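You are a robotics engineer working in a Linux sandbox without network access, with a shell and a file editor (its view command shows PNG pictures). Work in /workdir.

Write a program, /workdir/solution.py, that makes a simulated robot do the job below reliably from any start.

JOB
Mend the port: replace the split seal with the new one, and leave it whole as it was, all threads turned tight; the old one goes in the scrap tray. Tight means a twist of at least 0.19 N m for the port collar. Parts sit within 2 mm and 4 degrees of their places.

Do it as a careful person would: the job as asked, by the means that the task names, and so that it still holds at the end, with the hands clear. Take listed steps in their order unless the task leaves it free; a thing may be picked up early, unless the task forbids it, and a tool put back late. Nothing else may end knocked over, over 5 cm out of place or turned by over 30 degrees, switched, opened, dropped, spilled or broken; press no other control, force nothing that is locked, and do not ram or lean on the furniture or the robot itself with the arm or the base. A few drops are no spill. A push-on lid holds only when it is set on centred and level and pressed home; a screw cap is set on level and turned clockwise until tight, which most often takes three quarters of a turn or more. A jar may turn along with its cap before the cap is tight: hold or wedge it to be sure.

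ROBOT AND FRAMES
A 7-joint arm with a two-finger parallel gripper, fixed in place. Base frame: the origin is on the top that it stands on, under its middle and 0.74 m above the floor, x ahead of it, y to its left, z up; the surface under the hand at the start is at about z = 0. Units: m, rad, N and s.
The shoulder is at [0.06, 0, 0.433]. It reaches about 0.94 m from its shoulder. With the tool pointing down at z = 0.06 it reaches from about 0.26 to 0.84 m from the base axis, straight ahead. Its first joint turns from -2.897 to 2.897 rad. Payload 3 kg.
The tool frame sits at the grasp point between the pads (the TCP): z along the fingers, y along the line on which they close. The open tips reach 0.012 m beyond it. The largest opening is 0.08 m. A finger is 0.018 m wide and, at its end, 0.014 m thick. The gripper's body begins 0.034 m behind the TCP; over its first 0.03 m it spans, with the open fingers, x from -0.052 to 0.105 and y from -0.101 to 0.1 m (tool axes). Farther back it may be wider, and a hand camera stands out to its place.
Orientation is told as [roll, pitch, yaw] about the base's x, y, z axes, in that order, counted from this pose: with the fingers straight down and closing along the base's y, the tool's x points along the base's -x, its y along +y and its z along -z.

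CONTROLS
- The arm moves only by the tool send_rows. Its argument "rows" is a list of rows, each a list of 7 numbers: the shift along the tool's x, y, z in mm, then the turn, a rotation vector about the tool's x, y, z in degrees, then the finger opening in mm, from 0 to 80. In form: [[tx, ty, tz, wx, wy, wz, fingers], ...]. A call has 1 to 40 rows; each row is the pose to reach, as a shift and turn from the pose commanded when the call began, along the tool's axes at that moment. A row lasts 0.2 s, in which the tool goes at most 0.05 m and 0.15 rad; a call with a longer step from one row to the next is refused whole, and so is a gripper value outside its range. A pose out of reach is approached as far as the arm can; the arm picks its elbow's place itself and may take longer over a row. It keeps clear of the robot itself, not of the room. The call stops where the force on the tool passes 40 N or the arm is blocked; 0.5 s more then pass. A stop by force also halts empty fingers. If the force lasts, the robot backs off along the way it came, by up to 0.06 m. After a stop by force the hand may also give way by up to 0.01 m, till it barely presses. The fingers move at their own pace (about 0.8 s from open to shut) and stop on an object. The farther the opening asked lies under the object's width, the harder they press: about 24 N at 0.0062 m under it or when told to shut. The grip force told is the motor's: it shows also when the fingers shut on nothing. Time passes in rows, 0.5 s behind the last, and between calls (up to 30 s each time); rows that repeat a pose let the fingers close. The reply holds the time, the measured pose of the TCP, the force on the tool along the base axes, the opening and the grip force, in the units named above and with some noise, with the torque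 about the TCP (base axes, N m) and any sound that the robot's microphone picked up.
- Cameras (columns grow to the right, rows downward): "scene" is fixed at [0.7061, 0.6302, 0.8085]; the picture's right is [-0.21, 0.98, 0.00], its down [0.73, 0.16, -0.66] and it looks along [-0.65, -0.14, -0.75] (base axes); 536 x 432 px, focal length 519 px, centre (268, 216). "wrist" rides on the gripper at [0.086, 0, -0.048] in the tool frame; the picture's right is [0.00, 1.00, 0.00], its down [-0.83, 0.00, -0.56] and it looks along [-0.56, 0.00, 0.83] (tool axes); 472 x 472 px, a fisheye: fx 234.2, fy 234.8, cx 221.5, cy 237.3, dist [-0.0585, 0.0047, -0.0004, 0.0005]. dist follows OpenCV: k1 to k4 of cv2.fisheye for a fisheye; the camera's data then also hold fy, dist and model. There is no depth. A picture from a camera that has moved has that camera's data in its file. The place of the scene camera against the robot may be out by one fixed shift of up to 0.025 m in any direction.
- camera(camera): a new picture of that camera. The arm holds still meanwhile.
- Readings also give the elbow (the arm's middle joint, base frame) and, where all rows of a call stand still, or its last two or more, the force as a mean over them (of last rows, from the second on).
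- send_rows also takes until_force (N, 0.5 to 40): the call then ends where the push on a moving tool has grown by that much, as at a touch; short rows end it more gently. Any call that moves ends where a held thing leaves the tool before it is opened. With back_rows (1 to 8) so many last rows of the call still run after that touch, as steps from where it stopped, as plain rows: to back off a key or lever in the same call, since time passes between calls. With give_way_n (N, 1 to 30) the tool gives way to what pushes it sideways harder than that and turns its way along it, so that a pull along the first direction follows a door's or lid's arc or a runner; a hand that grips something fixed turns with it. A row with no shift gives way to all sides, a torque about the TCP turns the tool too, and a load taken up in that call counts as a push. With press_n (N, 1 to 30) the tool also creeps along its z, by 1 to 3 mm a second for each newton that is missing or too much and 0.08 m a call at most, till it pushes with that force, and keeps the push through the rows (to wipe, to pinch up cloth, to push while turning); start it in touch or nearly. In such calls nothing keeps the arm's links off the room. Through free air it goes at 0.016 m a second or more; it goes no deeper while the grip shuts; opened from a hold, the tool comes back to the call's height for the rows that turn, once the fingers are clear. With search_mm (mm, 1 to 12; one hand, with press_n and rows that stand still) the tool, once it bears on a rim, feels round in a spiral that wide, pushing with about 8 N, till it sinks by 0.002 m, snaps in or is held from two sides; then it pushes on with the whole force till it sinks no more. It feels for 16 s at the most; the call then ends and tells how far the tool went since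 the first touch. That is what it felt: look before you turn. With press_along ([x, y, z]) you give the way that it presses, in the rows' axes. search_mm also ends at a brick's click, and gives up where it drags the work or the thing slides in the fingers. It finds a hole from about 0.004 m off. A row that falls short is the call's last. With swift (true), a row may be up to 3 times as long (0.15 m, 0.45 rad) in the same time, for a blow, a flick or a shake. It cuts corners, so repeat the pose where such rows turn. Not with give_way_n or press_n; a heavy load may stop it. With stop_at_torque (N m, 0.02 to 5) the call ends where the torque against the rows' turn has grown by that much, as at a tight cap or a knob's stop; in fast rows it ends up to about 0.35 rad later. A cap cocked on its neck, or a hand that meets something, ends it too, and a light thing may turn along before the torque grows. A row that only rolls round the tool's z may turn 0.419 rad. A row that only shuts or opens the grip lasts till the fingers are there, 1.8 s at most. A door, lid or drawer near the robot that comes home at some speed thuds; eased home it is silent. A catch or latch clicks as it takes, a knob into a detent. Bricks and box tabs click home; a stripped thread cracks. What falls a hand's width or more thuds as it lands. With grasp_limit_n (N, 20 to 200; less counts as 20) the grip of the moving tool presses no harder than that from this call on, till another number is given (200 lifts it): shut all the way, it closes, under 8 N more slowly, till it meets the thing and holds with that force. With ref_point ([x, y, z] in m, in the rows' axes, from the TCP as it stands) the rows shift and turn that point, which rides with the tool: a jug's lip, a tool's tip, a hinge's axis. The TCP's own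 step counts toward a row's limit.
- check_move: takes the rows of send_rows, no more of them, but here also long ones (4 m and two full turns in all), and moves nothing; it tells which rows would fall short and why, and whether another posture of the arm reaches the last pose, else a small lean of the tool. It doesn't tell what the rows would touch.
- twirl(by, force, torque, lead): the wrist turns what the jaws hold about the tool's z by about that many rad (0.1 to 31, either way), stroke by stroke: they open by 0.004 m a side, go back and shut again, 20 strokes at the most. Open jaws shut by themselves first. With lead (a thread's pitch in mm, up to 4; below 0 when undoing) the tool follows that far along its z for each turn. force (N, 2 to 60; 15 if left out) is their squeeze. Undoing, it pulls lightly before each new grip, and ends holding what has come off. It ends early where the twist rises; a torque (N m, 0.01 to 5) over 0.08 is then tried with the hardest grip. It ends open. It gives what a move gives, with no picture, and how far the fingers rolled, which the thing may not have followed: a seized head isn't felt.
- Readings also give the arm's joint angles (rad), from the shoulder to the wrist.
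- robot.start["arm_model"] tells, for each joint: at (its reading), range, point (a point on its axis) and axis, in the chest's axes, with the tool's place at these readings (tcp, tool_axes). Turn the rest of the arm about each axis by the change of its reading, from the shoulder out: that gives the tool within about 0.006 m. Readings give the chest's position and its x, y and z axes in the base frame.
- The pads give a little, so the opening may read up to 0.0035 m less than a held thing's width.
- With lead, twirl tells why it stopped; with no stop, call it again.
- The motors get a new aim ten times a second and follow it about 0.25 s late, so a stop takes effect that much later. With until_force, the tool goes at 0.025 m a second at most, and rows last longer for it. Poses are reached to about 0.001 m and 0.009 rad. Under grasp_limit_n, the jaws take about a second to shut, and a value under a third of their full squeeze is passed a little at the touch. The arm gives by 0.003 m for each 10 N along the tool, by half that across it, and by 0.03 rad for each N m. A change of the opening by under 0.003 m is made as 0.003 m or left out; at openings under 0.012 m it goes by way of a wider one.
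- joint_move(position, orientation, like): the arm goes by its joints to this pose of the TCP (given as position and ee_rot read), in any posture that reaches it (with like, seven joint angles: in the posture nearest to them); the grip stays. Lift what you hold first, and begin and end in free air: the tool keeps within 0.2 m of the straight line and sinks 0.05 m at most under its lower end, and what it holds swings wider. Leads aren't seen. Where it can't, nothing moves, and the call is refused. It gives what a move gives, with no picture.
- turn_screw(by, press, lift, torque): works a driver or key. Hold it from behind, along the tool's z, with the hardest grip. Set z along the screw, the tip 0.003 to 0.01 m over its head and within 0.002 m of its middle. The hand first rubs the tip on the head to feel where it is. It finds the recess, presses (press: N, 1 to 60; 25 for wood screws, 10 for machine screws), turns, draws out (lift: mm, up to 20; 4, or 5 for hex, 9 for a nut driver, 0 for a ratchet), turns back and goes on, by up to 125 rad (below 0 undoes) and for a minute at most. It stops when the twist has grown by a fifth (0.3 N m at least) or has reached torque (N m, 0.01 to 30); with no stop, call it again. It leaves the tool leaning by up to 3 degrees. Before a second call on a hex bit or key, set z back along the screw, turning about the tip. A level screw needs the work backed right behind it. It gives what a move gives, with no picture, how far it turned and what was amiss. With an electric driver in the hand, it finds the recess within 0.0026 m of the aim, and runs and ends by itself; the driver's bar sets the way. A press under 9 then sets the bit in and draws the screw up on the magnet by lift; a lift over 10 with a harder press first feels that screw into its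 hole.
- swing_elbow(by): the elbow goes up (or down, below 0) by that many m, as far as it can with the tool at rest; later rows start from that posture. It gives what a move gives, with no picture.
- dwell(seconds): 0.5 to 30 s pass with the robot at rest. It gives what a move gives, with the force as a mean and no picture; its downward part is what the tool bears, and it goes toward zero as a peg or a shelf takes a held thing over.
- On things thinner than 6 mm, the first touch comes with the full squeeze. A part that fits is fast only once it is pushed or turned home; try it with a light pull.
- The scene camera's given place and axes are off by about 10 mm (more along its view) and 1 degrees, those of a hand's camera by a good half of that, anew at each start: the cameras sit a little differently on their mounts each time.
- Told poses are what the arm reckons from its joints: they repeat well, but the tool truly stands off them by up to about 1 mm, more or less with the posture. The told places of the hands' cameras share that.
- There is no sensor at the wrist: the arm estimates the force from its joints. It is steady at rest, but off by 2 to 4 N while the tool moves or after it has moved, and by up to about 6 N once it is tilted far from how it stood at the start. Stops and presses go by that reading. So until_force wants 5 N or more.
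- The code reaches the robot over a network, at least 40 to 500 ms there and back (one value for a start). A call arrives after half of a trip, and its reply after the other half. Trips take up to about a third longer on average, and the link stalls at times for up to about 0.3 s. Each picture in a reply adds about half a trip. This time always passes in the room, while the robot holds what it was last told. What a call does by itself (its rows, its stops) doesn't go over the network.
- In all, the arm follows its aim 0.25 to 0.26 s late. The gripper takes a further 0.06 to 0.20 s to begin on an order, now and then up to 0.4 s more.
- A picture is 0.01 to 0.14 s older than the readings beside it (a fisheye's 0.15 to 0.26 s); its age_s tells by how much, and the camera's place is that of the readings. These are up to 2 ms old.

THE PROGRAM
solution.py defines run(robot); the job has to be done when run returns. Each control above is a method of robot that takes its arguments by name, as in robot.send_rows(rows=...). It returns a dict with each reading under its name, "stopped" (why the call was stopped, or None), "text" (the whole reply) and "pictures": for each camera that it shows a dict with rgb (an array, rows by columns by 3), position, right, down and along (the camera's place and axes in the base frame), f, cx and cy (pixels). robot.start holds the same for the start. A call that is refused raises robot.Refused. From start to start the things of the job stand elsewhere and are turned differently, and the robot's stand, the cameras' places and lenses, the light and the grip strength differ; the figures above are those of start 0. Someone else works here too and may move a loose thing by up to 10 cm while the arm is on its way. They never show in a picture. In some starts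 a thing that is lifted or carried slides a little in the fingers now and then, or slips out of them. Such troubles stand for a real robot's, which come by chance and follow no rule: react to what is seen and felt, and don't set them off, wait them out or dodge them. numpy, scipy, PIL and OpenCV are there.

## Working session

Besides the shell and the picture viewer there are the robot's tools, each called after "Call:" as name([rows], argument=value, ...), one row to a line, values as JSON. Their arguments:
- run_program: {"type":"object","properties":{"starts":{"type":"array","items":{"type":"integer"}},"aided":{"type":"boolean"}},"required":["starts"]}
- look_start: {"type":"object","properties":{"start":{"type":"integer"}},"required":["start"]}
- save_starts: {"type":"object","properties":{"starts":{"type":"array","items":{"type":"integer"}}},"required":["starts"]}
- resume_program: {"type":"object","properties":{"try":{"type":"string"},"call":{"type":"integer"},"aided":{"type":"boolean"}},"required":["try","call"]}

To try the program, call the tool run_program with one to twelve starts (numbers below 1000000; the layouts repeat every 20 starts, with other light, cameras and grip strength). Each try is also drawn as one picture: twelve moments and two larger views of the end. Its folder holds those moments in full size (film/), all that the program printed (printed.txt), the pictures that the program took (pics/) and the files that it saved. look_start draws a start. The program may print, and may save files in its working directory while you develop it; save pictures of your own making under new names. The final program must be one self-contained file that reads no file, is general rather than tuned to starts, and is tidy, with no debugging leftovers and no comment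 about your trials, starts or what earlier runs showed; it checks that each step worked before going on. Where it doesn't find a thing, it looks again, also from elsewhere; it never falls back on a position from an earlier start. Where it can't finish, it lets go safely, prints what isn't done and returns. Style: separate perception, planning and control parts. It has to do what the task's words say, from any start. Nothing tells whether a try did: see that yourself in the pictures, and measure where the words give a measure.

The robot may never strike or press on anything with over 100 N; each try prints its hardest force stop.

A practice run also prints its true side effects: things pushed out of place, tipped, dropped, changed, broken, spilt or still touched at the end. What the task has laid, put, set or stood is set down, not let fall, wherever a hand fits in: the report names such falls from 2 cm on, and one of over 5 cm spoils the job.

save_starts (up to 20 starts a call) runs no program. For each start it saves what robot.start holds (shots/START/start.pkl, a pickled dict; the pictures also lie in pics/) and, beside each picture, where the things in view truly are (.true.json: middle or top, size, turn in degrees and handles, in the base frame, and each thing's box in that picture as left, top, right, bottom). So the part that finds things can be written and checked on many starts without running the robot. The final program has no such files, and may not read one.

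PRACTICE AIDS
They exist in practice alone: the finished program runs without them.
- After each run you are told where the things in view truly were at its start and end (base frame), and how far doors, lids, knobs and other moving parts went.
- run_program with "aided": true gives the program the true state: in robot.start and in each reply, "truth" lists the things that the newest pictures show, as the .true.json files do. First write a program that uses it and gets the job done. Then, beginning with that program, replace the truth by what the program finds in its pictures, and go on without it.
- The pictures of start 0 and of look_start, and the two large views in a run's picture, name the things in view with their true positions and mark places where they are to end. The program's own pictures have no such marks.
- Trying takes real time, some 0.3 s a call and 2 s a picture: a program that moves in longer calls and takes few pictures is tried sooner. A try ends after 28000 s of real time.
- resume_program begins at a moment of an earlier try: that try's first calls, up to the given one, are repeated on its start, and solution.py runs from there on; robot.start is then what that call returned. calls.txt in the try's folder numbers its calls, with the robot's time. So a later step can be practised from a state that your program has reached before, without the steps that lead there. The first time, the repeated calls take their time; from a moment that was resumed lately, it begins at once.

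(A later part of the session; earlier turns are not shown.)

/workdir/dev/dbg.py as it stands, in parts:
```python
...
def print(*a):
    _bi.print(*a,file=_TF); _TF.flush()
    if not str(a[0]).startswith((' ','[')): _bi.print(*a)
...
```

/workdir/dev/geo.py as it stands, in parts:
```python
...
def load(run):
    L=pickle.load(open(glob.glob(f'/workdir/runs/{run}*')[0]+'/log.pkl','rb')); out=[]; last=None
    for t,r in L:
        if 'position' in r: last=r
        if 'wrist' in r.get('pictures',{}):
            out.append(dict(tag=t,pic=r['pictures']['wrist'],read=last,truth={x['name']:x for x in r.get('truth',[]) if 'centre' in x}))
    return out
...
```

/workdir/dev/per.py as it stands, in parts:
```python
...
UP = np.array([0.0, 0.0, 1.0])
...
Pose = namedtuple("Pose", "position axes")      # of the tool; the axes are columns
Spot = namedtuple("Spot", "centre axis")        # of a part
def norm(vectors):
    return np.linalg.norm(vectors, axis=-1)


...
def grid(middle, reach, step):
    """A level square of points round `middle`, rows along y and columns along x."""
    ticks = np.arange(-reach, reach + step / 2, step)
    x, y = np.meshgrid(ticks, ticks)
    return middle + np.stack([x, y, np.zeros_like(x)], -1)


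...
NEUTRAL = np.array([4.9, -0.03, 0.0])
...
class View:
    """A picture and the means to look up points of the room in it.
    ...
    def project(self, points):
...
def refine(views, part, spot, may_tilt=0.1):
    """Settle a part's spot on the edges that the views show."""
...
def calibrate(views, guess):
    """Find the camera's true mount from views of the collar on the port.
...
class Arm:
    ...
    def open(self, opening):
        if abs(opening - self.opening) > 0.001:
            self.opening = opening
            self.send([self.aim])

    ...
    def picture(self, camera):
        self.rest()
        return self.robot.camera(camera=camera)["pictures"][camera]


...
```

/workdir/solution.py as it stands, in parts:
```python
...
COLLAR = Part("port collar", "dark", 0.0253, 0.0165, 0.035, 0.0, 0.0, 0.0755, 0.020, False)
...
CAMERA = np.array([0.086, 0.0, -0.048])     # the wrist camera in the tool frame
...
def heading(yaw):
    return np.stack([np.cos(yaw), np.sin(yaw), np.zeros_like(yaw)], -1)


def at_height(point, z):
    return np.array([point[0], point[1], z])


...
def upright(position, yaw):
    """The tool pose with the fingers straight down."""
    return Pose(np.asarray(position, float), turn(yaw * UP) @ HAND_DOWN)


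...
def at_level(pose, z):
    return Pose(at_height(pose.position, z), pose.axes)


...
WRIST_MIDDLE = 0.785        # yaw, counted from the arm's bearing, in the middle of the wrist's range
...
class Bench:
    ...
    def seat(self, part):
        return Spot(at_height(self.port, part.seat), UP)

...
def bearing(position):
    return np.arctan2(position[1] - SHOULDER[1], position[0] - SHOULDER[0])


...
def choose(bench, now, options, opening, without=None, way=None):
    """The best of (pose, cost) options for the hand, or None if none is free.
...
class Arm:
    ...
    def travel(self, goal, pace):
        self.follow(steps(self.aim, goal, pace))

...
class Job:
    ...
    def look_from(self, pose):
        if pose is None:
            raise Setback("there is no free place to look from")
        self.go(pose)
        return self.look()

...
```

View /workdir/runs/052_start204/film.png

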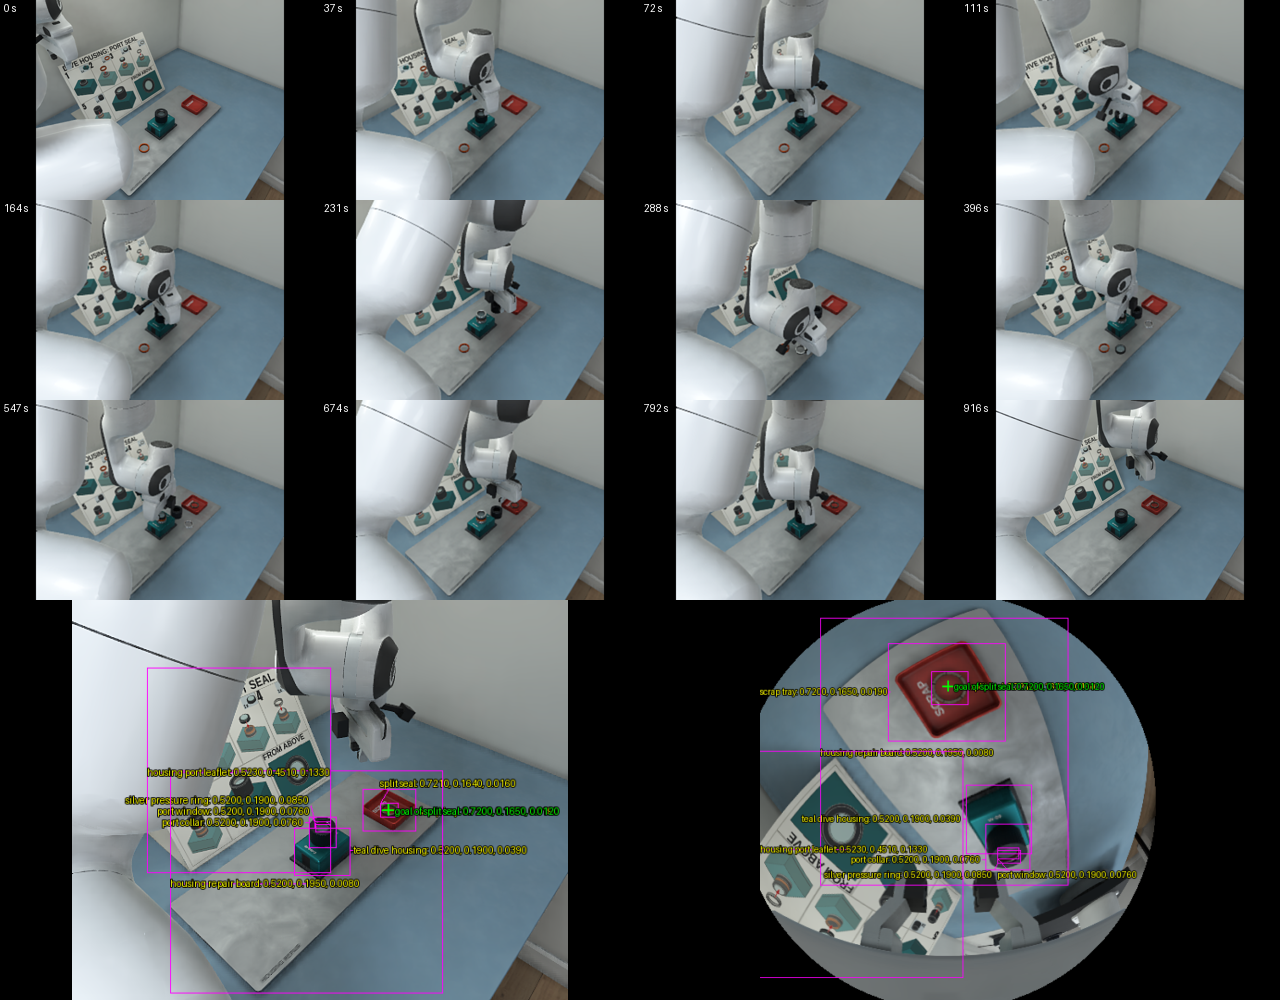

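```bash
cd /workdir && cat dev/why.py; cat dev/dbg.py; python - <<'E'
import glob,pickle,numpy as np
np.set_printoptions(precision=1,suppress=True,linewidth=200)
for d in sorted(glob.glob('runs/04[6-9]*')+glob.glob('runs/05[01]*')):
    try: L=pickle.load(open(d+'/log.pkl','rb'))
    except Exception: continue
    for i,(tag,r) in enumerate(L):
        s=r.get('stopped') or ''
        if s and ('40' in s or 'force on' in s or 'blocked' in s):
            print(d[5:],i,tag[-60:],'|',s[:90],np.array(r['contact_force']))
E
```

```text
# why.py RUN : calls that were stopped oddly or fell short
import sys,pickle,glob,numpy as np
np.set_printoptions(precision=2,suppress=True,linewidth=220)
for d in sorted(glob.glob('runs/'+sys.argv[1])):
  L=pickle.load(open(d+'/log.pkl','rb')); n=0; prev=None
  for i,(c,r) in enumerate(L):
    t=r.get('text','')
    if 'position' in r:
      if i and (any(w in t for w in('short','reach','blocked','passed','limit')) or (r.get('stopped') and 'changed by' not in r['stopped'] and 'torque grew' not in r['stopped'])):
        n+=1
        if n<=int(sys.argv[2]):
            print(d[5:],i,c[-50:],'from',np.array(prev['position']),'%.2f'%prev['ee_rot'][2],'q',np.array(prev['joint angles']),'\n    to',np.array(r['position']),np.array(r['ee_rot']),'q',np.array(r['joint angles']),'el',np.array(r['elbow']),'row',np.array(r['args'].get('rows',[[0]])[-1]))
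            print('    ',[l[:330] for l in t.split('\n') if any(w in l for w in('short','reach','blocked','passed','limit','stopped'))])
      prev=r


# ---------------- development harness (not part of the final program) ----------------
import pickle as _pk, functools as _ft, traceback as _tb
np.set_printoptions(precision=1,suppress=True,linewidth=200)
import builtins as _bi
_TF=open('trace.txt','w')
def print(*a):
    _bi.print(*a,file=_TF); _TF.flush()
    if not str(a[0]).startswith((' ','[')): _bi.print(*a)
_LOG=[]; _T={}; _CTX=[]; _N=[0,0]; _LAST=[None]
_NAMES={'pressure ring':'silver pressure ring'}
class _Rob:
    def __init__(s,r): s._r=r; s.start=r.start; s.Refused=r.Refused; s._note('start',{},r.start)
    def _note(s,n,k,r):
        for t in r.get('truth',[]):
            if 'centre' in t: _T[t['name']]=t
        if 'position' in r: _LAST[0]=r
        if r.get('pictures'): _N[1]+=1
        _LOG.append(('/'.join(_CTX),dict(r,call=n,args=k)))
        if r.get('stopped') and 'changed by' not in r['stopped'] or 'heard' in r.get('text',''):
            print('      !',_N[0],r.get('stopped'),[l for l in r['text'].split('\n') if 'heard' in l],np.array(r.get('position',[0]))*1e3)
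    def __getattr__(s,n):
        def f(**k):
            r=getattr(s._r,n)(**k); _N[0]+=1; s._note(n,k,r); return r
        return f
def _fmt(x):
    if isinstance(x,Part): return x.name
    if isinstance(x,Spot): return '%s t%.1f'%(x.centre*1e3,np.degrees(tilt(x.axis)))
    if isinstance(x,Fit): return '%s e%.2f c%.2f'%(_fmt(x.spot),x.edge,x.colour)
    if isinstance(x,Pose): return '%s y%.2f l%.0f'%(x.position*1e3,yaw_and_lean(x)[0],np.degrees(norm(yaw_and_lean(x)[1])))
    if isinstance(x,Grasp): return _fmt(x.pose)+' o%.0f'%(x.grip.opening*1e3)
    if isinstance(x,(float,np.floating)): return '%.4f'%x
    if isinstance(x,(bool,np.bool_,int,type(None))): return str(x)
    if type(x) is tuple: return ' '.join(_fmt(v) for v in x)
    if isinstance(x,np.ndarray): return str(x*1e3)
    return ''
def _trace(owner,name):
    f=getattr(owner,name) if isinstance(owner,type) else owner[name]
    @_ft.wraps(f)
    def g(*a,**k):
        part=next((x for x in a if isinstance(x,Part)),None); _CTX.append(name+(':'+part.name if part else ''))
        try: r=f(*a,**k); o=_fmt(r); return r
        except BaseException as e: o='EXC %r'%e; raise
        finally:
            _CTX.pop(); t=_T.get(_NAMES.get(part.name,part.name)) if part else None
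            print('%s[c%d p%d] %s %s -> %s %s'%('  '*len(_CTX),_N[0],_N[1]-1,name,part.name if part else '',o,'| T %s t%s'%(np.array(t['centre'])*1e3,t.get('tilt')) if t else ''))
    setattr(owner,name,g) if isinstance(owner,type) else owner.__setitem__(name,g)
for _n in 'get_bearings check_housing line_up lay_aside scrap fit find search inspect find_tray tops_the_port feel_top take lifts_off lay put_on_port make_fast try_twist get_free make_room'.split():
    if hasattr(Job,_n): _trace(Job,_n)
for _n in 'came_along plan_scrap calibrate fit_loose fit_level plan_grasp plan_nudge plan_set_aside'.split(): _trace(globals(),_n)
_trace(Arm,'feel')
_gf=Job.get_free; _SB=[0]; _CAP=[12]
def _capped(self):
    _SB[0]+=1
    if _SB[0]==_CAP[0]: raise RuntimeError('too many setbacks')
    return _gf(self)
Job.get_free=_capped
_run=run
def run(robot):
    try: _run(_Rob(robot))
    except RuntimeError as e: print(str(e))
    except Exception: print(_tb.format_exc()[-900:])
    finally: _pk.dump(_LOG,open('log.pkl','wb')); print('setbacks',_SB[0]-1)
_fh=Job.find_housing
def _fh2(self,pl):
    r=_fh(self,pl); print('   housing',r[1].centre*1e3,'%.0fx%.0f'%(r[1].length*1e3,r[1].width*1e3),'port',None if self.bench.port is None else self.bench.port*1e3); return r
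Job.find_housing=_fh2
046_start65 62 get_bearings/feel_top:port collar/feel | stopped in row 11: the force on the tool changed by as much as was asked; the commanded po [-2.4 -0.6  1.2]
046_start65 125 lay_aside:port collar/lay/feel | stopped in row 18: the force on the tool changed by as much as was asked; the commanded po [-1.1  0.1  1.3]
046_start65 155 lay_aside:pressure ring/lay/feel | stopped in row 13: the force on the tool changed by as much as was asked; the commanded po [-2.5  0.1  0. ]
046_start65 183 lay_aside:port window/lay/feel | stopped in row 13: the force on the tool changed by as much as was asked; the commanded po [-2.2  1.1  0.9]
046_start65 213 scrap/take:split seal/feel | stopped in row 7: the force on the tool changed by as much as was asked; the commanded pos [-1.5 -1.5  1.4]
046_start65 228 scrap/lay/feel | stopped in row 11: the force on the tool changed by as much as was asked; the commanded po [-1.9 -0.7  1.5]
046_start65 276 fit:new seal/put_on_port:bare neck/feel | stopped in row 10: the force on the tool changed by as much as was asked; the commanded po [-2.8 -0.8  1.2]
046_start65 295 fit:new seal/make_fast:new seal/feel_top:new seal/feel | stopped in row 8: the force on the tool changed by as much as was asked; the commanded pos [-1.4  0.3  0.8]
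046_start65 296 fit:new seal/make_fast:new seal/feel_top:new seal/feel | stopped in row 2: the force on the tool changed by as much as was asked; the commanded pos [-1.5  0.7  1.3]
046_start65 297 fit:new seal/make_fast:new seal/feel_top:new seal | stopped in row 24: the force on the tool changed by as much as was asked; the commanded po [-2.6  0.5  3.2]
046_start65 325 fit:port window/put_on_port:new seal/feel | stopped in row 13: the force on the tool changed by as much as was asked; the commanded po [-1.5  0.  -0.3]
046_start65 339 :port window/make_fast:port window/feel_top:port window/feel | stopped in row 11: the force on the tool changed by as much as was asked; the commanded po [-1.9 -0.7  0.6]
046_start65 340 fit:port window/make_fast:port window/feel_top:port window | stopped in row 6: the force on the tool changed by as much as was asked; the commanded pos [-1.7 -0.4  0.5]
046_start65 367 fit:pressure ring/put_on_port:port window/feel | stopped in row 12: the force on the tool changed by as much as was asked; the commanded po [-1.1 -0.7  0.4]
046_start65 397 ure ring/make_fast:pressure ring/feel_top:pressure ring/feel | stopped in row 11: the force on the tool changed by as much as was asked; the commanded po [-2.4 -0.7  2.7]
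046_start65 398 pressure ring/make_fast:pressure ring/feel_top:pressure ring | stopped in row 6: the force on the tool changed by as much as was asked; the commanded pos [-1.4 -0.3  0.8]
046_start65 435 fit:port collar/put_on_port:pressure ring/feel | stopped in row 31: the force on the tool changed by as much as was asked; the commanded po [-3.8 -0.5  0.6]
046_start65 491 :port collar/make_fast:port collar/feel_top:port collar/feel | stopped in row 10: the force on the tool changed by as much as was asked; the commanded po [-2.4 -0.8  1.8]
046_start66 56 get_bearings/feel_top:port collar/feel | stopped in row 11: the force on the tool changed by as much as was asked; the commanded po [-1.9 -0.9  1.2]
046_start66 119 lay_aside:port collar/lay/feel | stopped in row 18: the force on the tool changed by as much as was asked; the commanded po [-3.  -0.4  0.1]
046_start66 150 lay_aside:pressure ring/lay/feel | stopped in row 12: the force on the tool changed by as much as was asked; the commanded po [-1.7 -1.  -0.1]
046_start66 178 lay_aside:port window/lay/feel | stopped in row 13: the force on the tool changed by as much as was asked; the commanded po [-0.8 -0.1  0.3]
046_start66 205 scrap/take:split seal/feel | stopped in row 7: the force on the tool changed by as much as was asked; the commanded pos [-0.3 -0.5  0.3]
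046_start66 221 scrap/lay/feel | stopped in row 11: the force on the tool changed by as much as was asked; the commanded po [-2.3 -1.7  0.8]
046_start66 264 fit:new seal/lay/feel | stopped in row 11: the force on the tool changed by as much as was asked; the commanded po [-1.5 -0.9  0.3]
046_start66 304 fit:new seal/put_on_port:bare neck/feel | stopped in row 10: the force on the tool changed by as much as was asked; the commanded po [-0.6 -0.5  1.5]
046_start66 322 fit:new seal/make_fast:new seal/feel_top:new seal/feel | stopped in row 10: the force on the tool changed by as much as was asked; the commanded po [-0.4 -0.3  0. ]
046_start66 323 fit:new seal/make_fast:new seal/feel_top:new seal/feel | stopped in row 3: the force on the tool changed by as much as was asked; the commanded pos [-0.4 -0.2  0. ]
046_start66 324 fit:new seal/make_fast:new seal/feel_top:new seal | stopped in row 21: the force on the tool changed by as much as was asked; the commanded po [-0.3  0.8  1.6]
046_start66 352 fit:port window/put_on_port:new seal/feel | stopped in row 13: the force on the tool changed by as much as was asked; the commanded po [-0.8 -2.   1.4]
046_start66 366 :port window/make_fast:port window/feel_top:port window/feel | stopped in row 10: the force on the tool changed by as much as was asked; the commanded po [-1.6 -1.9  0. ]
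046_start66 367 fit:port window/make_fast:port window/feel_top:port window | stopped in row 6: the force on the tool changed by as much as was asked; the commanded pos [-1.2 -2.2  0.4]
046_start66 394 fit:pressure ring/put_on_port:port window/feel | stopped in row 12: the force on the tool changed by as much as was asked; the commanded po [-0.4 -0.8  0.7]
046_start66 423 ure ring/make_fast:pressure ring/feel_top:pressure ring/feel | stopped in row 10: the force on the tool changed by as much as was asked; the commanded po [-0.1 -1.2 -0.4]
046_start66 424 pressure ring/make_fast:pressure ring/feel_top:pressure ring | stopped in row 3: the force on the tool changed by as much as was asked; the commanded pos [-0.4 -1.  -0.6]
046_start66 459 fit:port collar/put_on_port:pressure ring/feel | stopped in row 31: the force on the tool changed by as much as was asked; the commanded po [-1.9 -0.1 -0.1]
046_start66 549 :port collar/make_fast:port collar/feel_top:port collar/feel | stopped in row 11: the force on the tool changed by as much as was asked; the commanded po [-2.2 -2.1  0.7]
046_start67 55 get_bearings/feel_top:port collar/feel | stopped in row 10: the force on the tool changed by as much as was asked; the commanded po [0.  0.8 0. ]
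046_start67 218 lay_aside:port collar/lay/feel | stopped in row 18: the force on the tool changed by as much as was asked; the commanded po [0.2 0.4 0.7]
046_start67 259 lay_aside:pressure ring/lay/feel | stopped in row 11: the force on the tool changed by as much as was asked; the commanded po [-1.5 -0.2  1.4]
046_start67 287 lay_aside:port window/lay/feel | stopped in row 13: the force on the tool changed by as much as was asked; the commanded po [ 0.  -0.8  1.4]
046_start67 313 scrap/take:split seal/feel | stopped in row 7: the force on the tool changed by as much as was asked; the commanded pos [-0.7 -1.2  1.3]
046_start67 328 scrap/lay/feel | stopped in row 11: the force on the tool changed by as much as was asked; the commanded po [-0.9 -0.7  0.8]
046_start67 371 fit:new seal/lay/feel | stopped in row 11: the force on the tool changed by as much as was asked; the commanded po [ 0.  -0.8  2.3]
046_start67 407 fit:new seal/put_on_port:bare neck/feel | stopped in row 9: the force on the tool changed by as much as was asked; the commanded pos [-2.  0.  2.]
046_start67 425 fit:new seal/make_fast:new seal/feel_top:new seal/feel | stopped in row 8: the force on the tool changed by as much as was asked; the commanded pos [-1.4  0.1  2.1]
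046_start67 426 fit:new seal/make_fast:new seal/feel_top:new seal/feel | stopped in row 2: the force on the tool changed by as much as was asked; the commanded pos [-0.8  0.2  1.6]
046_start67 427 fit:new seal/make_fast:new seal/feel_top:new seal | stopped in row 25: the force on the tool changed by as much as was asked; the commanded po [-1.6  0.2  2.4]
046_start67 458 get_free/lay/feel | stopped in row 11: the force on the tool changed by as much as was asked; the commanded po [-0.9 -1.3  2.1]
046_start67 459 get_free/lay/feel | stopped in row 3: the force on the tool changed by as much as was asked; the commanded pos [-2.5 -0.9  0.4]
046_start67 511 fit:port window/put_on_port:new seal/feel | stopped in row 13: the force on the tool changed by as much as was asked; the commanded po [-0.7 -2.3  1.5]
046_start67 526 :port window/make_fast:port window/feel_top:port window/feel | stopped in row 10: the force on the tool changed by as much as was asked; the commanded po [-0.7 -1.6  1.3]
046_start67 527 fit:port window/make_fast:port window/feel_top:port window | stopped in row 6: the force on the tool changed by as much as was asked; the commanded pos [-0.6 -1.3  1.8]
046_start67 553 fit:pressure ring/put_on_port:port window/feel | stopped in row 12: the force on the tool changed by as much as was asked; the commanded po [ 0.1 -0.9  0.7]
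046_start67 583 ure ring/make_fast:pressure ring/feel_top:pressure ring/feel | stopped in row 10: the force on the tool changed by as much as was asked; the commanded po [-0.7 -0.6 -0.7]
046_start67 584 pressure ring/make_fast:pressure ring/feel_top:pressure ring | stopped in row 7: the force on the tool changed by as much as was asked; the commanded pos [-0.5 -1.7 -0.8]
046_start67 611 fit:port collar/put_on_port:pressure ring/feel | stopped in row 31: the force on the tool changed by as much as was asked; the commanded po [ 0.1 -1.   1.7]
046_start67 813 :port collar/make_fast:port collar/feel_top:port collar/feel | stopped in row 10: the force on the tool changed by as much as was asked; the commanded po [-0.5 -0.5  2.7]
046_start68 59 get_bearings/feel_top:port collar/feel | stopped in row 11: the force on the tool changed by as much as was asked; the commanded po [-0.5  0.3  2.4]
046_start68 128 lay_aside:port collar/lay/feel | stopped in row 18: the force on the tool changed by as much as was asked; the commanded po [-0.4  0.9  1.1]
046_start68 158 lay_aside:pressure ring/lay/feel | stopped in row 12: the force on the tool changed by as much as was asked; the commanded po [-0.2  0.7  2.1]
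046_start68 186 lay_aside:port window/lay/feel | stopped in row 12: the force on the tool changed by as much as was asked; the commanded po [0.9 0.9 2. ]
< truncated lines 145-760 >
...tool changed by as much as was asked; the commanded po [ 0.1 -0.8  2.4]
051_start91 232 lay_aside:port window/lay/feel | stopped in row 12: the force on the tool changed by as much as was asked; the commanded po [ 1.5 -0.7  2.2]
051_start91 256 scrap/take:split seal/feel | stopped in row 7: the force on the tool changed by as much as was asked; the commanded pos [ 1.1 -1.8  1.7]
051_start91 309 scrap/lay/feel | stopped in row 11: the force on the tool changed by as much as was asked; the commanded po [ 1.  -0.4  1.2]
051_start91 426 fit:new seal/put_on_port:bare neck/feel | stopped in row 9: the force on the tool changed by as much as was asked; the commanded pos [ 0.8 -1.2  0. ]
051_start91 445 fit:new seal/make_fast:new seal/feel_top:new seal/feel | stopped in row 9: the force on the tool changed by as much as was asked; the commanded pos [ 2.3 -0.8  1.8]
051_start91 446 fit:new seal/make_fast:new seal/feel_top:new seal/feel | stopped in row 3: the force on the tool changed by as much as was asked; the commanded pos [ 1.4 -0.7  1.8]
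051_start91 447 fit:new seal/make_fast:new seal/feel_top:new seal | stopped in row 21: the force on the tool changed by as much as was asked; the commanded po [ 0.2 -2.1  2.9]
051_start91 463 fit:new seal/lay/feel | stopped in row 13: the force on the tool changed by as much as was asked; the commanded po [ 0.8 -0.6  1.2]
051_start91 496 fit:new seal/put_on_port:bare neck/feel | stopped in row 8: the force on the tool changed by as much as was asked; the commanded pos [ 0.5 -1.7  2.5]
051_start91 515 fit:new seal/make_fast:new seal/feel_top:new seal/feel | stopped in row 10: the force on the tool changed by as much as was asked; the commanded po [ 0.1 -0.6  1.3]
051_start91 516 fit:new seal/make_fast:new seal/feel_top:new seal/feel | stopped in row 3: the force on the tool changed by as much as was asked; the commanded pos [ 0.  -1.7  1.2]
051_start91 517 fit:new seal/make_fast:new seal/feel_top:new seal | stopped in row 20: the force on the tool changed by as much as was asked; the commanded po [ 1.3 -0.9  2.8]
051_start91 536 fit:new seal/lay/feel | stopped in row 10: the force on the tool changed by as much as was asked; the commanded po [ 0.6 -0.4  0.5]
051_start91 567 fit:new seal/put_on_port:bare neck/feel | stopped in row 10: the force on the tool changed by as much as was asked; the commanded po [ 1.  -2.1  1.6]
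051_start91 585 fit:new seal/make_fast:new seal/feel_top:new seal/feel | stopped in row 10: the force on the tool changed by as much as was asked; the commanded po [ 0.9 -0.6  1. ]
051_start91 586 fit:new seal/make_fast:new seal/feel_top:new seal/feel | stopped in row 3: the force on the tool changed by as much as was asked; the commanded pos [ 1.  -0.7  1.4]
051_start91 587 fit:new seal/make_fast:new seal/feel_top:new seal | stopped in row 24: the force on the tool changed by as much as was asked; the commanded po [ 0.1 -1.6  2.7]
051_start91 614 fit:port window/put_on_port:new seal/feel | stopped in row 13: the force on the tool changed by as much as was asked; the commanded po [ 0.3 -0.7  1.2]
051_start91 615 fit:port window/put_on_port:new seal/feel | stopped in row 3: the force on the tool changed by as much as was asked; the commanded pos [0.9 0.1 1.3]
051_start91 629 :port window/make_fast:port window/feel_top:port window/feel | stopped in row 10: the force on the tool changed by as much as was asked; the commanded po [ 0.9 -0.6  1.6]
051_start91 630 fit:port window/make_fast:port window/feel_top:port window | stopped in row 7: the force on the tool changed by as much as was asked; the commanded pos [ 1.4 -0.9  1.8]
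051_start91 654 fit:pressure ring/put_on_port:port window/feel | stopped in row 12: the force on the tool changed by as much as was asked; the commanded po [ 0.4 -0.8  1.7]
051_start91 689 ure ring/make_fast:pressure ring/feel_top:pressure ring/feel | stopped in row 11: the force on the tool changed by as much as was asked; the commanded po [ 0.8 -0.5  1.9]
051_start91 690 pressure ring/make_fast:pressure ring/feel_top:pressure ring | stopped in row 6: the force on the tool changed by as much as was asked; the commanded pos [ 0.  -1.6  2. ]
051_start91 733 fit:port collar/put_on_port:pressure ring/feel | stopped in row 30: the force on the tool changed by as much as was asked; the commanded po [ 0.4 -1.8  1.7]
051_start91 806 :port collar/make_fast:port collar/feel_top:port collar/feel | stopped in row 10: the force on the tool changed by as much as was asked; the commanded po [ 0.7 -0.1  1.9]
051_start92 78 get_bearings/feel_top:port collar/feel | stopped in row 10: the force on the tool changed by as much as was asked; the commanded po [-0.9 -1.2  0.2]
051_start92 108 aside:port collar/take:port collar/feel_top:port collar/feel | stopped in row 10: the force on the tool changed by as much as was asked; the commanded po [-0.9 -1.9 -0.1]
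051_start92 216 lay_aside:port collar/lay/feel | stopped in row 18: the force on the tool changed by as much as was asked; the commanded po [-1.1 -0.4 -2.3]
051_start92 242 lay_aside:port collar/lay/feel | stopped in row 18: the force on the tool changed by as much as was asked; the commanded po [-0.7 -1.4 -1.9]
051_start92 274 lay_aside:pressure ring/lay/feel | stopped in row 12: the force on the tool changed by as much as was asked; the commanded po [-1.9  0.7  1.2]
051_start92 302 lay_aside:port window/lay/feel | stopped in row 13: the force on the tool changed by as much as was asked; the commanded po [-1.9 -0.9  1.6]
051_start92 344 scrap/lay/feel | stopped in row 11: the force on the tool changed by as much as was asked; the commanded po [-0.9 -0.4  2.2]
051_start92 389 fit:new seal/put_on_port:bare neck/feel | stopped in row 8: the force on the tool changed by as much as was asked; the commanded pos [-1.8 -2.9 -0.2]
051_start92 427 fit:new seal/make_fast:new seal/feel_top:new seal/feel | stopped in row 10: the force on the tool changed by as much as was asked; the commanded po [-0.3 -1.6 -0.7]
051_start92 428 fit:new seal/make_fast:new seal/feel_top:new seal/feel | stopped in row 3: the force on the tool changed by as much as was asked; the commanded pos [-0.9 -2.2  0.1]
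051_start92 429 fit:new seal/make_fast:new seal/feel_top:new seal | stopped in row 24: the force on the tool changed by as much as was asked; the commanded po [-1.2 -2.3  1.2]
051_start92 496 fit:port window/put_on_port:new seal/feel | stopped in row 13: the force on the tool changed by as much as was asked; the commanded po [-1.7 -1.2  0.2]
051_start92 510 :port window/make_fast:port window/feel_top:port window/feel | stopped in row 11: the force on the tool changed by as much as was asked; the commanded po [-2.2 -1.   0.3]
051_start92 511 fit:port window/make_fast:port window/feel_top:port window | stopped in row 6: the force on the tool changed by as much as was asked; the commanded pos [-2.3 -1.4  0.6]
051_start92 542 fit:pressure ring/put_on_port:port window/feel | stopped in row 12: the force on the tool changed by as much as was asked; the commanded po [-2.1 -1.8 -0.1]
051_start92 591 ure ring/make_fast:pressure ring/feel_top:pressure ring/feel | stopped in row 11: the force on the tool changed by as much as was asked; the commanded po [-1.6 -0.6  0.8]
051_start92 592 pressure ring/make_fast:pressure ring/feel_top:pressure ring | stopped in row 6: the force on the tool changed by as much as was asked; the commanded pos [-0.4 -0.9 -0.1]
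051_start92 635 fit:port collar/put_on_port:pressure ring/feel | stopped in row 31: the force on the tool changed by as much as was asked; the commanded po [ 0.  -1.  -0.7]
051_start92 775 :port collar/make_fast:port collar/feel_top:port collar/feel | stopped in row 10: the force on the tool changed by as much as was asked; the commanded po [-1.7  0.1  0.5]
051_start96 56 get_bearings/feel_top:port collar/feel | stopped in row 11: the force on the tool changed by as much as was asked; the commanded po [-2.   0.6  0.7]
051_start96 81 aside:port collar/take:port collar/feel_top:port collar/feel | stopped in row 11: the force on the tool changed by as much as was asked; the commanded po [-1.6  1.3  2.1]
051_start96 161 lay_aside:pressure ring/lay/feel | stopped in row 12: the force on the tool changed by as much as was asked; the commanded po [-1.   1.3 -0.2]
051_start96 227 scrap/lay/feel | stopped in row 11: the force on the tool changed by as much as was asked; the commanded po [-1.2  2.3  1.3]
051_start96 269 fit:new seal/lay/feel | stopped in row 11: the force on the tool changed by as much as was asked; the commanded po [0.9 1.  1.2]
051_start96 298 fit:new seal/lay/feel | stopped in row 11: the force on the tool changed by as much as was asked; the commanded po [-0.3 -0.5 -0.1]
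051_start96 351 fit:new seal/put_on_port:bare neck/feel | stopped in row 10: the force on the tool changed by as much as was asked; the commanded po [-2.6 -0.9  0.8]
051_start96 385 fit:new seal/make_fast:new seal/feel_top:new seal/feel | stopped in row 10: the force on the tool changed by as much as was asked; the commanded po [-0.7  1.2 -0.5]
051_start96 386 fit:new seal/make_fast:new seal/feel_top:new seal/feel | stopped in row 3: the force on the tool changed by as much as was asked; the commanded pos [-0.4  0.2  0.3]
051_start96 387 fit:new seal/make_fast:new seal/feel_top:new seal | stopped in row 24: the force on the tool changed by as much as was asked; the commanded po [0.3 0.1 0.8]
051_start96 419 fit:port window/put_on_port:new seal/feel | stopped in row 13: the force on the tool changed by as much as was asked; the commanded po [-0.6  0.8  0.2]
051_start96 433 :port window/make_fast:port window/feel_top:port window/feel | stopped in row 12: the force on the tool changed by as much as was asked; the commanded po [ 1.1 -0.2 -0.3]
051_start96 434 fit:port window/make_fast:port window/feel_top:port window | stopped in row 6: the force on the tool changed by as much as was asked; the commanded pos [ 0.6 -0.7 -0.2]
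051_start96 495 fit:pressure ring/put_on_port:port window/feel | stopped in row 12: the force on the tool changed by as much as was asked; the commanded po [-0.9 -0.7  0.2]
051_start96 530 ure ring/make_fast:pressure ring/feel_top:pressure ring/feel | stopped in row 10: the force on the tool changed by as much as was asked; the commanded po [ 0.8  0.5 -0.3]
051_start96 531 pressure ring/make_fast:pressure ring/feel_top:pressure ring | stopped in row 6: the force on the tool changed by as much as was asked; the commanded pos [ 0.3  0.8 -0.4]
051_start96 578 fit:port collar/put_on_port:pressure ring/feel | stopped in row 31: the force on the tool changed by as much as was asked; the commanded po [-2.3  0.7 -0.9]
051_start96 634 :port collar/make_fast:port collar/feel_top:port collar/feel | stopped in row 11: the force on the tool changed by as much as was asked; the commanded po [0.7 0.2 0.7]
051_start99 65 get_bearings/feel_top:port collar/feel | stopped in row 11: the force on the tool changed by as much as was asked; the commanded po [-1.  -1.4  1.8]
051_start99 94 aside:port collar/take:port collar/feel_top:port collar/feel | stopped in row 12: the force on the tool changed by as much as was asked; the commanded po [-1.4  0.2  1.8]
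051_start99 140 lay_aside:port collar/lay/feel | stopped in row 19: the force on the tool changed by as much as was asked; the commanded po [-0.9 -0.3  0.9]
051_start99 172 lay_aside:pressure ring/lay/feel | stopped in row 12: the force on the tool changed by as much as was asked; the commanded po [-0.5 -0.2  2.1]
051_start99 200 lay_aside:port window/lay/feel | stopped in row 13: the force on the tool changed by as much as was asked; the commanded po [-1.2 -0.8 -0.6]
051_start99 229 scrap/take:split seal/feel | stopped in row 7: the force on the tool changed by as much as was asked; the commanded pos [-1.8 -1.   3.2]
051_start99 255 scrap/take:split seal/feel | stopped in row 7: the force on the tool changed by as much as was asked; the commanded pos [-0.6 -0.8  2.3]
051_start99 328 scrap/take:split seal/feel | stopped in row 7: the force on the tool changed by as much as was asked; the commanded pos [-3.3 -1.5  0.6]
051_start99 343 scrap/lay/feel | stopped in row 11: the force on the tool changed by as much as was asked; the commanded po [-2.3 -2.2  0.3]
051_start99 418 fit:new seal/lay/feel | stopped in row 9: the force on the tool changed by as much as was asked; the commanded pos [-0.5 -0.7  1.9]
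051_start99 419 fit:new seal/lay/feel | stopped in row 2: the force on the tool changed by as much as was asked; the commanded pos [-1.6 -0.1  0.4]
051_start99 450 fit:new seal/put_on_port:bare neck/feel | stopped in row 9: the force on the tool changed by as much as was asked; the commanded pos [-0.9 -0.5  3. ]
051_start99 468 fit:new seal/make_fast:new seal/feel_top:new seal/feel | stopped in row 9: the force on the tool changed by as much as was asked; the commanded pos [-1.5 -1.7  2.4]
051_start99 469 fit:new seal/make_fast:new seal/feel_top:new seal/feel | stopped in row 3: the force on the tool changed by as much as was asked; the commanded pos [-0.7 -0.7  1. ]
051_start99 470 fit:new seal/make_fast:new seal/feel_top:new seal | stopped in row 20: the force on the tool changed by as much as was asked; the commanded po [-2.1 -0.5  2.6]
051_start99 544 fit:port window/put_on_port:new seal/feel | stopped in row 11: the force on the tool changed by as much as was asked; the commanded po [-0.7  0.1  1.3]
051_start99 545 fit:port window/put_on_port:new seal/feel | stopped in row 2: the force on the tool changed by as much as was asked; the commanded pos [-1.   1.3  0. ]
051_start99 561 :port window/make_fast:port window/feel_top:port window/feel | stopped in row 11: the force on the tool changed by as much as was asked; the commanded po [-1.2 -1.7  0.5]
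051_start99 562 fit:port window/make_fast:port window/feel_top:port window | stopped in row 7: the force on the tool changed by as much as was asked; the commanded pos [-0.8 -0.7  1.1]
051_start99 681 fit:pressure ring/put_on_port:port window/feel | stopped in row 12: the force on the tool changed by as much as was asked; the commanded po [-1.   0.1  1.7]
051_start99 717 ure ring/make_fast:pressure ring/feel_top:pressure ring/feel | stopped in row 11: the force on the tool changed by as much as was asked; the commanded po [-0.9 -0.1  0.7]
051_start99 718 pressure ring/make_fast:pressure ring/feel_top:pressure ring | stopped in row 3: the force on the tool changed by as much as was asked; the commanded pos [-1.   0.  -0.2]
051_start99 745 fit:port collar/put_on_port:pressure ring/feel | stopped in row 31: the force on the tool changed by as much as was asked; the commanded po [-0.7 -0.8  0.8]
051_start99 1009 :port collar/make_fast:port collar/feel_top:port collar/feel | stopped in row 11: the force on the tool changed by as much as was asked; the commanded po [-2.8  0.4  2. ]
```

```bash
cd /workdir; cat > dev/hard.py <<'E'
# hard.py GLOB : hard force stops
import glob,pickle,sys,numpy as np
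np.set_printoptions(precision=1,suppress=True,linewidth=200)
for d in sorted(glob.glob('runs/'+sys.argv[1])):
    try: L=pickle.load(open(d+'/log.pkl','rb'))
    except Exception: continue
    for i,(tag,r) in enumerate(L):
        s=r.get('stopped') or ''
        if s and not any(w in s for w in ('changed by','torque grew','left the tool')):
            a=dict(r['args']); rows=a.pop('rows',[[0]])
            print(d[5:],i,tag[-55:],'|',s[:60],a,len(rows),np.array(rows[-1]),np.array(r['position'])*1e3)
E
python dev/hard.py '05[01]*' | cut -c1-260 | head -12
```

```text
050_start77 534 ing/make_fast:pressure ring/feel_top:pressure ring/feel | stopped in row 10: the force on the tool passed its limit at {'until_force': 5} 11 [-0.   0.  21.9 -0.  -0.  -0.  26. ] [162.9 572.5 101.3]
050_start78 226 scrap/take:split seal | stopped in row 1: the force on the tool passed its limit at  {'grasp_limit_n': 20} 2 [0. 0. 0. 0. 0. 0. 0.] [126.9 483.9  81.4]
051_start90 759 ing/make_fast:pressure ring/feel_top:pressure ring/feel | stopped in row 11: the force on the tool passed its limit at {'until_force': 5} 12 [ 0.   0.1 22.1 -0.   0.  -0.  26. ] [162.8 430.7 101.1]
```

```bash
cd /workdir && ls runs/052_start206/pics | grep png | tail -12 | tr '\n' ' '; python - <<'E'
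import cv2,json,numpy as np,glob,sys
sys.path.insert(0,'dev')
ims=[]
for run,port in (('052_start206',(0.52,0.24)),('052_start204',(0.52,0.19)),('052_start208',(0.52,0.19))):
    fs=sorted(glob.glob(f'runs/{run}/pics/*_wrist.png'),key=lambda f:int(f.split('/')[-1].split('_')[0]))
    c=[]
    for f in fs[-9:]:
        j=json.load(open(f[:-4]+'.json'))
        p=np.array(j['position']); 
        if np.hypot(*(p[:2]-port))<0.02: c.append((f,j))
    f,j=c[-1]; print(f,j['position'])
    im=cv2.imread(f); A=np.array([j['right'],j['down'],j['along']])
    s=A@(np.array([*port,0.095])-j['position']); r=np.hypot(*s[:2]); a=np.arctan2(r,s[2]); k=a*(1-0.0585*a*a)/r
    u,v=int(j['cx']+j['f']*k*s[0]),int(j['cy']+j['f']*k*s[1])
    crop=cv2.getRectSubPix(im,(160,160),(u,v)); crop=cv2.resize(crop,None,fx=2.6,fy=2.6,interpolation=cv2.INTER_CUBIC)
    ims.append((255*(crop/255)**0.6).astype(np.uint8))
cv2.imwrite('dev/v.png',np.hstack(ims))
E
```

```text
459_wrist.png 468_wrist.png 473_wrist.png 502_wrist.png 506_wrist.png 519_wrist.png 526_wrist.png 536_wrist.png 540_wrist.png 609_wrist.png 613_wrist.png 617_wrist.png runs/052_start206/pics/536_wrist.png [0.5195, 0.2414, 0.1878]
runs/052_start204/pics/559_wrist.png [0.5196, 0.19, 0.1882]
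runs/052_start208/pics/559_wrist.png [0.5205, 0.192, 0.1883]
```

View /workdir/dev/v.png

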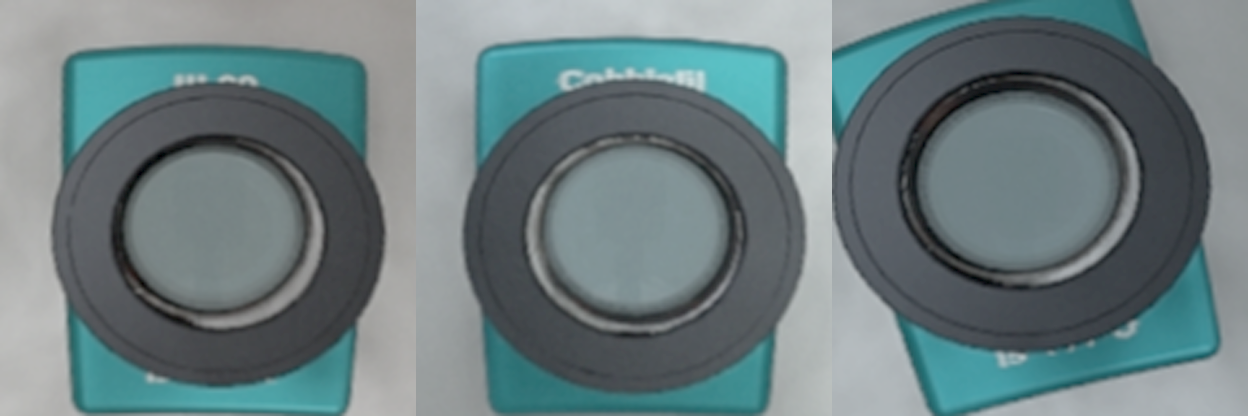

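```bash
cd /workdir && cat dev/mk.sh; python - <<'E'
import pickle,glob,numpy as np
L=pickle.load(open('runs/050_start71/log.pkl','rb'))
for tag,r in L[::-1]:
    if r.get('pictures') and 'fit:port collar' in tag:
        print(tag); 
        for t in r['truth']:
            if any(w in t['name'] for w in('ring','window','collar')): print(t)
        break
E
tail -3 runs/052_start206/calls.txt
```

```text
#!/bin/bash
# mk.sh [extra dev files...] : no arguments = the clean program
cd /workdir; cat src/a_head.py src/b_perception.py src/c_planning.py src/d_control.py src/e_job.py > dev/per.py
cat dev/per.py "$@" > solution.py; python3 -m pyflakes dev/per.py 2>/dev/null; python3 -c "import ast;ast.parse(open('solution.py').read())"
fit:port collar/find:port collar/inspect:port collar
{'name': 'port window', 'centre': [0.163, 0.574, 0.076], 'size': [0.04, 0.04, 0.014], 'yaw': 46.0, 'tilt': 180, 'foot_top_z': [0.069, 0.083]}
{'name': 'silver pressure ring', 'centre': [0.163, 0.575, 0.085], 'size': [0.04, 0.04, 0.008], 'yaw': -103.0, 'tilt': 0, 'foot_top_z': [0.081, 0.089]}
{'name': 'port collar', 'centre': [0.163, 0.574, 0.08], 'size': [0.051, 0.051, 0.035], 'yaw': -56.0, 'tilt': 0, 'foot_top_z': [0.063, 0.098]}
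564 782.3 s camera
565 783.4 s send_rows
566 784.4 s send_rows
```

```bash
cd /workdir && ls runs/050_start71/pics | tail -4; python - <<'E'
import pickle,glob,numpy as np,json
f=glob.glob('shots/*/pics/*wrist*.true.json')[0]; print(open(f).read()[:500])
for d in sorted(glob.glob('runs/050_*')):
    L=pickle.load(open(d+'/log.pkl','rb')); tl=[]; sl=[]
    for tag,r in L:
        for t in r.get('truth',[]):
            if t['name']=='port window' and 'tilt' in t and (not tl or tl[-1]!=t['tilt']): tl.append(t['tilt'])
        if 'left the tool' in (r.get('stopped') or ''): sl.append(tag[-40:])
    print(d[5:],tl[:1],tl[-1:],sl)
r=[r for t,r in L if r.get('pictures')][-1]; print(r.keys(), r['pictures']['wrist'].keys(), r['truth'][0])
E
```

```text
648_wrist.json
648_wrist.png
652_wrist.json
652_wrist.png
{"time_s": 0.0, "things": [{"name": "new seal", "centre": [0.291, 0.237, 0.012], "size": [0.04, 0.04, 0.008], "yaw": 168.0, "tilt": 0, "foot_top_z": [0.008, 0.016], "box": [282, 48, 312, 74]}, {"name": "port window", "centre": [0.52, 0.19, 0.076], "size": [0.04, 0.04, 0.014], "yaw": 0.0, "tilt": 0, "foot_top_z": [0.069, 0.083], "box": [262, 192, 282, 208]}, {"name": "silver pressure ring", "centre": [0.52, 0.19, 0.085], "size": [0.04, 0.04, 0.008], "yaw": 0.0, "tilt": 0, "foot_top_z": [0.081, 0.
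050_start70 [0] [0] []
050_start71 [0] [180] ['lay_aside:port window/lay', 'scrap/find_tray']
050_start72 [0] [0] []
050_start73 [0] [0] []
050_start74 [0] [0] []
050_start75 [0] [0] ['scrap/lay']
050_start77 [0] [0] []
050_start78 [0] [0] ['scrap/find_tray']
050_start80 [0] [0] []
050_start81 [0] [0] []
050_start83 [0] [0] []
050_start84 [0] [0] []
dict_keys(['stopped', 'text', 'taken', 'truth', 'pictures', 'call', 'args']) dict_keys(['position', 'right', 'down', 'along', 'f', 'cx', 'cy', 'fy', 'dist', 'model', 'age_s', 'rgb']) {'name': 'new seal', 'centre': [0.52, 0.19, 0.068], 'size': [0.04, 0.04, 0.008], 'yaw': 120.0, 'tilt': 0, 'foot_top_z': [0.064, 0.072]}
```

```bash
cd /workdir && cat > dev/flipcmp.py <<'E'
import pickle,glob,numpy as np,cv2,sys
sys.path.insert(0,'dev'); from per import View
from collections import Counter
rows={0:[],180:[]}; C=Counter()
for d in sorted(glob.glob('runs/05[01]_*')):
    L=pickle.load(open(d+'/log.pkl','rb')); got={0:[],180:[]}; seen=set()
    for tag,r in L:
        for t in r.get('truth',[]):
            if t.get('tilt',0)>170: seen.add(t['name'])
        if not r.get('pictures') or 'find:port window' not in tag or 'wrist' not in r['pictures']: continue
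        t=next((t for t in r['truth'] if t['name']=='port window'),None)
        if not t or t['centre'][2]>0.02 or t['tilt'] not in got: continue
        p=r['pictures']['wrist']; c=np.array(t['centre']); dist=np.linalg.norm(c-p['position'])
        if dist>0.17: continue
        z=View(p).project(c); s=int(234*0.06/dist)
        im=cv2.resize(cv2.getRectSubPix(p['rgb'][:,:,::-1].copy(),(s,s),(z.real,z.imag)),(200,200),interpolation=cv2.INTER_CUBIC)
        got[t['tilt']].append((255*(im/255)**0.6).astype(np.uint8))
    C.update(seen)
    if len(got[0])>=2 and len(got[180])>=2:
        print(d); rows[0]+=got[0][-2:]; rows[180]+=got[180][-2:]
print(C)
cv2.imwrite('dev/v.png',np.vstack([np.hstack(rows[k][:6]) for k in rows]))
E
python dev/flipcmp.py
```

```text
runs/051_start86
Counter({'port window': 3, 'port collar': 2, 'silver pressure ring': 1, 'new seal': 1})
```

View /workdir/dev/v.png

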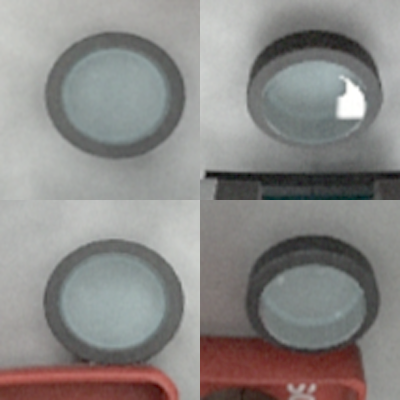

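```bash
cd /workdir && cat > dev/meas.py <<'E'


# ---- dev: overhead pictures of the finished port ----
def _measure(job):
    b=job.bench; views=[]
    job.arm.travel(at_level(job.arm.aim,max(job.arm.aim.position[2],0.2)),0.03)
    for yaw in bearing(b.port)+WRIST_MIDDLE+np.array([-0.75,-0.25,0.25,0.75])*np.pi:
        pose=upright(at_height(b.port,0.125)+CAMERA[0]*heading(yaw),yaw)
        if choose(b,pose,[(pose,0.0)],job.arm.opening) is not None:
            v=job.look_from(pose); views.append((v.picture,v.tool,v.opening))
    import pickle; pickle.dump(dict(port=b.port,mount=job.mount,views=[(p,tuple(t),o) for p,t,o in views]),open('meas.pkl','wb'))
E
cat > dev/meas_res.py <<'E'
def run(robot):
    job=Job(robot); b=job.bench
    T={t['name']:t for t in robot.camera(camera='scene')['truth'] if 'centre' in t}
    T.update({t['name']:t for t in robot.camera(camera='wrist')['truth'] if 'centre' in t})
    h=T['teal dive housing']; b.port=at_height(np.array(h['centre']),0.0); b.yaw=np.radians(h['yaw'])
    b.spots={COLLAR:b.seat(COLLAR)}
    l=np.array(T['housing port leaflet']['centre'])-b.port; s=heading(b.yaw+np.pi/2); b.leaflet=0.15*s*np.sign(l@s)
    _measure(job)
E
dev/mk.sh dev/meas.py dev/meas_res.py
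```

```text
(no output)
```

Call:
resume_program(try="052_start206", call=566, aided=true)

```text
start 206: the program ran to its end; ended at 817 s after 24 calls; force stops 0; side effects: none; picture: runs/053_start206/film.png
truly, at the start (base frame, m): new seal middle [0.321, 0.263, 0.012], turned -12.0 degrees; port window middle [0.52, 0.24, 0.076], turned 0.0 degrees; silver pressure ring middle [0.52, 0.24, 0.085], turned 0.0 degrees; port collar middle [0.52, 0.24, 0.076], turned 0.0 degrees; scrap tray top [0.72, 0.215, 0.012], turned 0.0 degrees
truly, at the end (base frame, m): new seal middle [0.52, 0.241, 0.068], turned 176.0 degrees; port window middle [0.52, 0.241, 0.076], turned 179.0 degrees; silver pressure ring middle [0.521, 0.242, 0.085], turned -166.0 degrees; port collar middle [0.52, 0.24, 0.076], turned -95.0 degrees; split seal middle [0.72, 0.216, 0.016], turned 135.0 degrees; scrap tray top [0.72, 0.215, 0.012], turned 0.0 degrees; teal dive housing middle [0.52, 0.24, 0.039], turned -1.0 degrees; housing repair board middle [0.52, 0.245, 0.008], turned 0.0 degrees; scrap tray middle [0.72, 0.215, 0.019], turned 0.0 degrees; housing port leaflet middle [0.5, 0.517, 0.133], turned -4.0 degrees
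```

```bash
cd /workdir && cat > dev/rect.py <<'E'
# rect.py GLOB : rectified views of the finished port on the ring's top plane
import pickle,glob,numpy as np,cv2,sys
sys.path.insert(0,'dev'); import per; from per import *
np.set_printoptions(precision=2,suppress=True,linewidth=200)
out=[]
for d in sorted(glob.glob('runs/'+sys.argv[1])):
    try: M=pickle.load(open(d+'/meas.pkl','rb'))
    except Exception: continue
    views=[View(p,M['mount'],NEUTRAL,Pose(*t),o) for p,t,o in M['views']]
    mount,c,miss=calibrate(views,at_height(M['port'],COLLAR.seat)); print(d,len(views),c*1e3,mount*1e3,'%.2f'%miss)
    row=[]
    for v in views:
        c1=refine([v],COLLAR,Spot(c,UP),0.0).spot.centre
        z=v.project(grid(at_height(c1,0.089),0.021,0.00014))
        im=cv2.remap(v.picture['rgb'][:,:,::-1].copy(),z.real.astype(np.float32),z.imag.astype(np.float32),cv2.INTER_CUBIC)
        im=(255*(im/255)**0.6).astype(np.uint8)
        for a in np.linspace(0,2*np.pi,48,endpoint=False): cv2.circle(im,(int(round(150+16/0.14*np.cos(a))),int(round(150+16/0.14*np.sin(a)))),1,(0,0,255),-1)
        row.append(im)
    out.append(np.hstack(row+[row[0]*0]*(4-len(row))))
cv2.imwrite('dev/v.png',np.vstack(out))
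E
python dev/rect.py '053*'
```

```text
runs/053_start206 4 [519.55 240.61  75.5 ] [ -1.9   -1.18  -3.83   5.07 -10.82   2.86] 0.22
```

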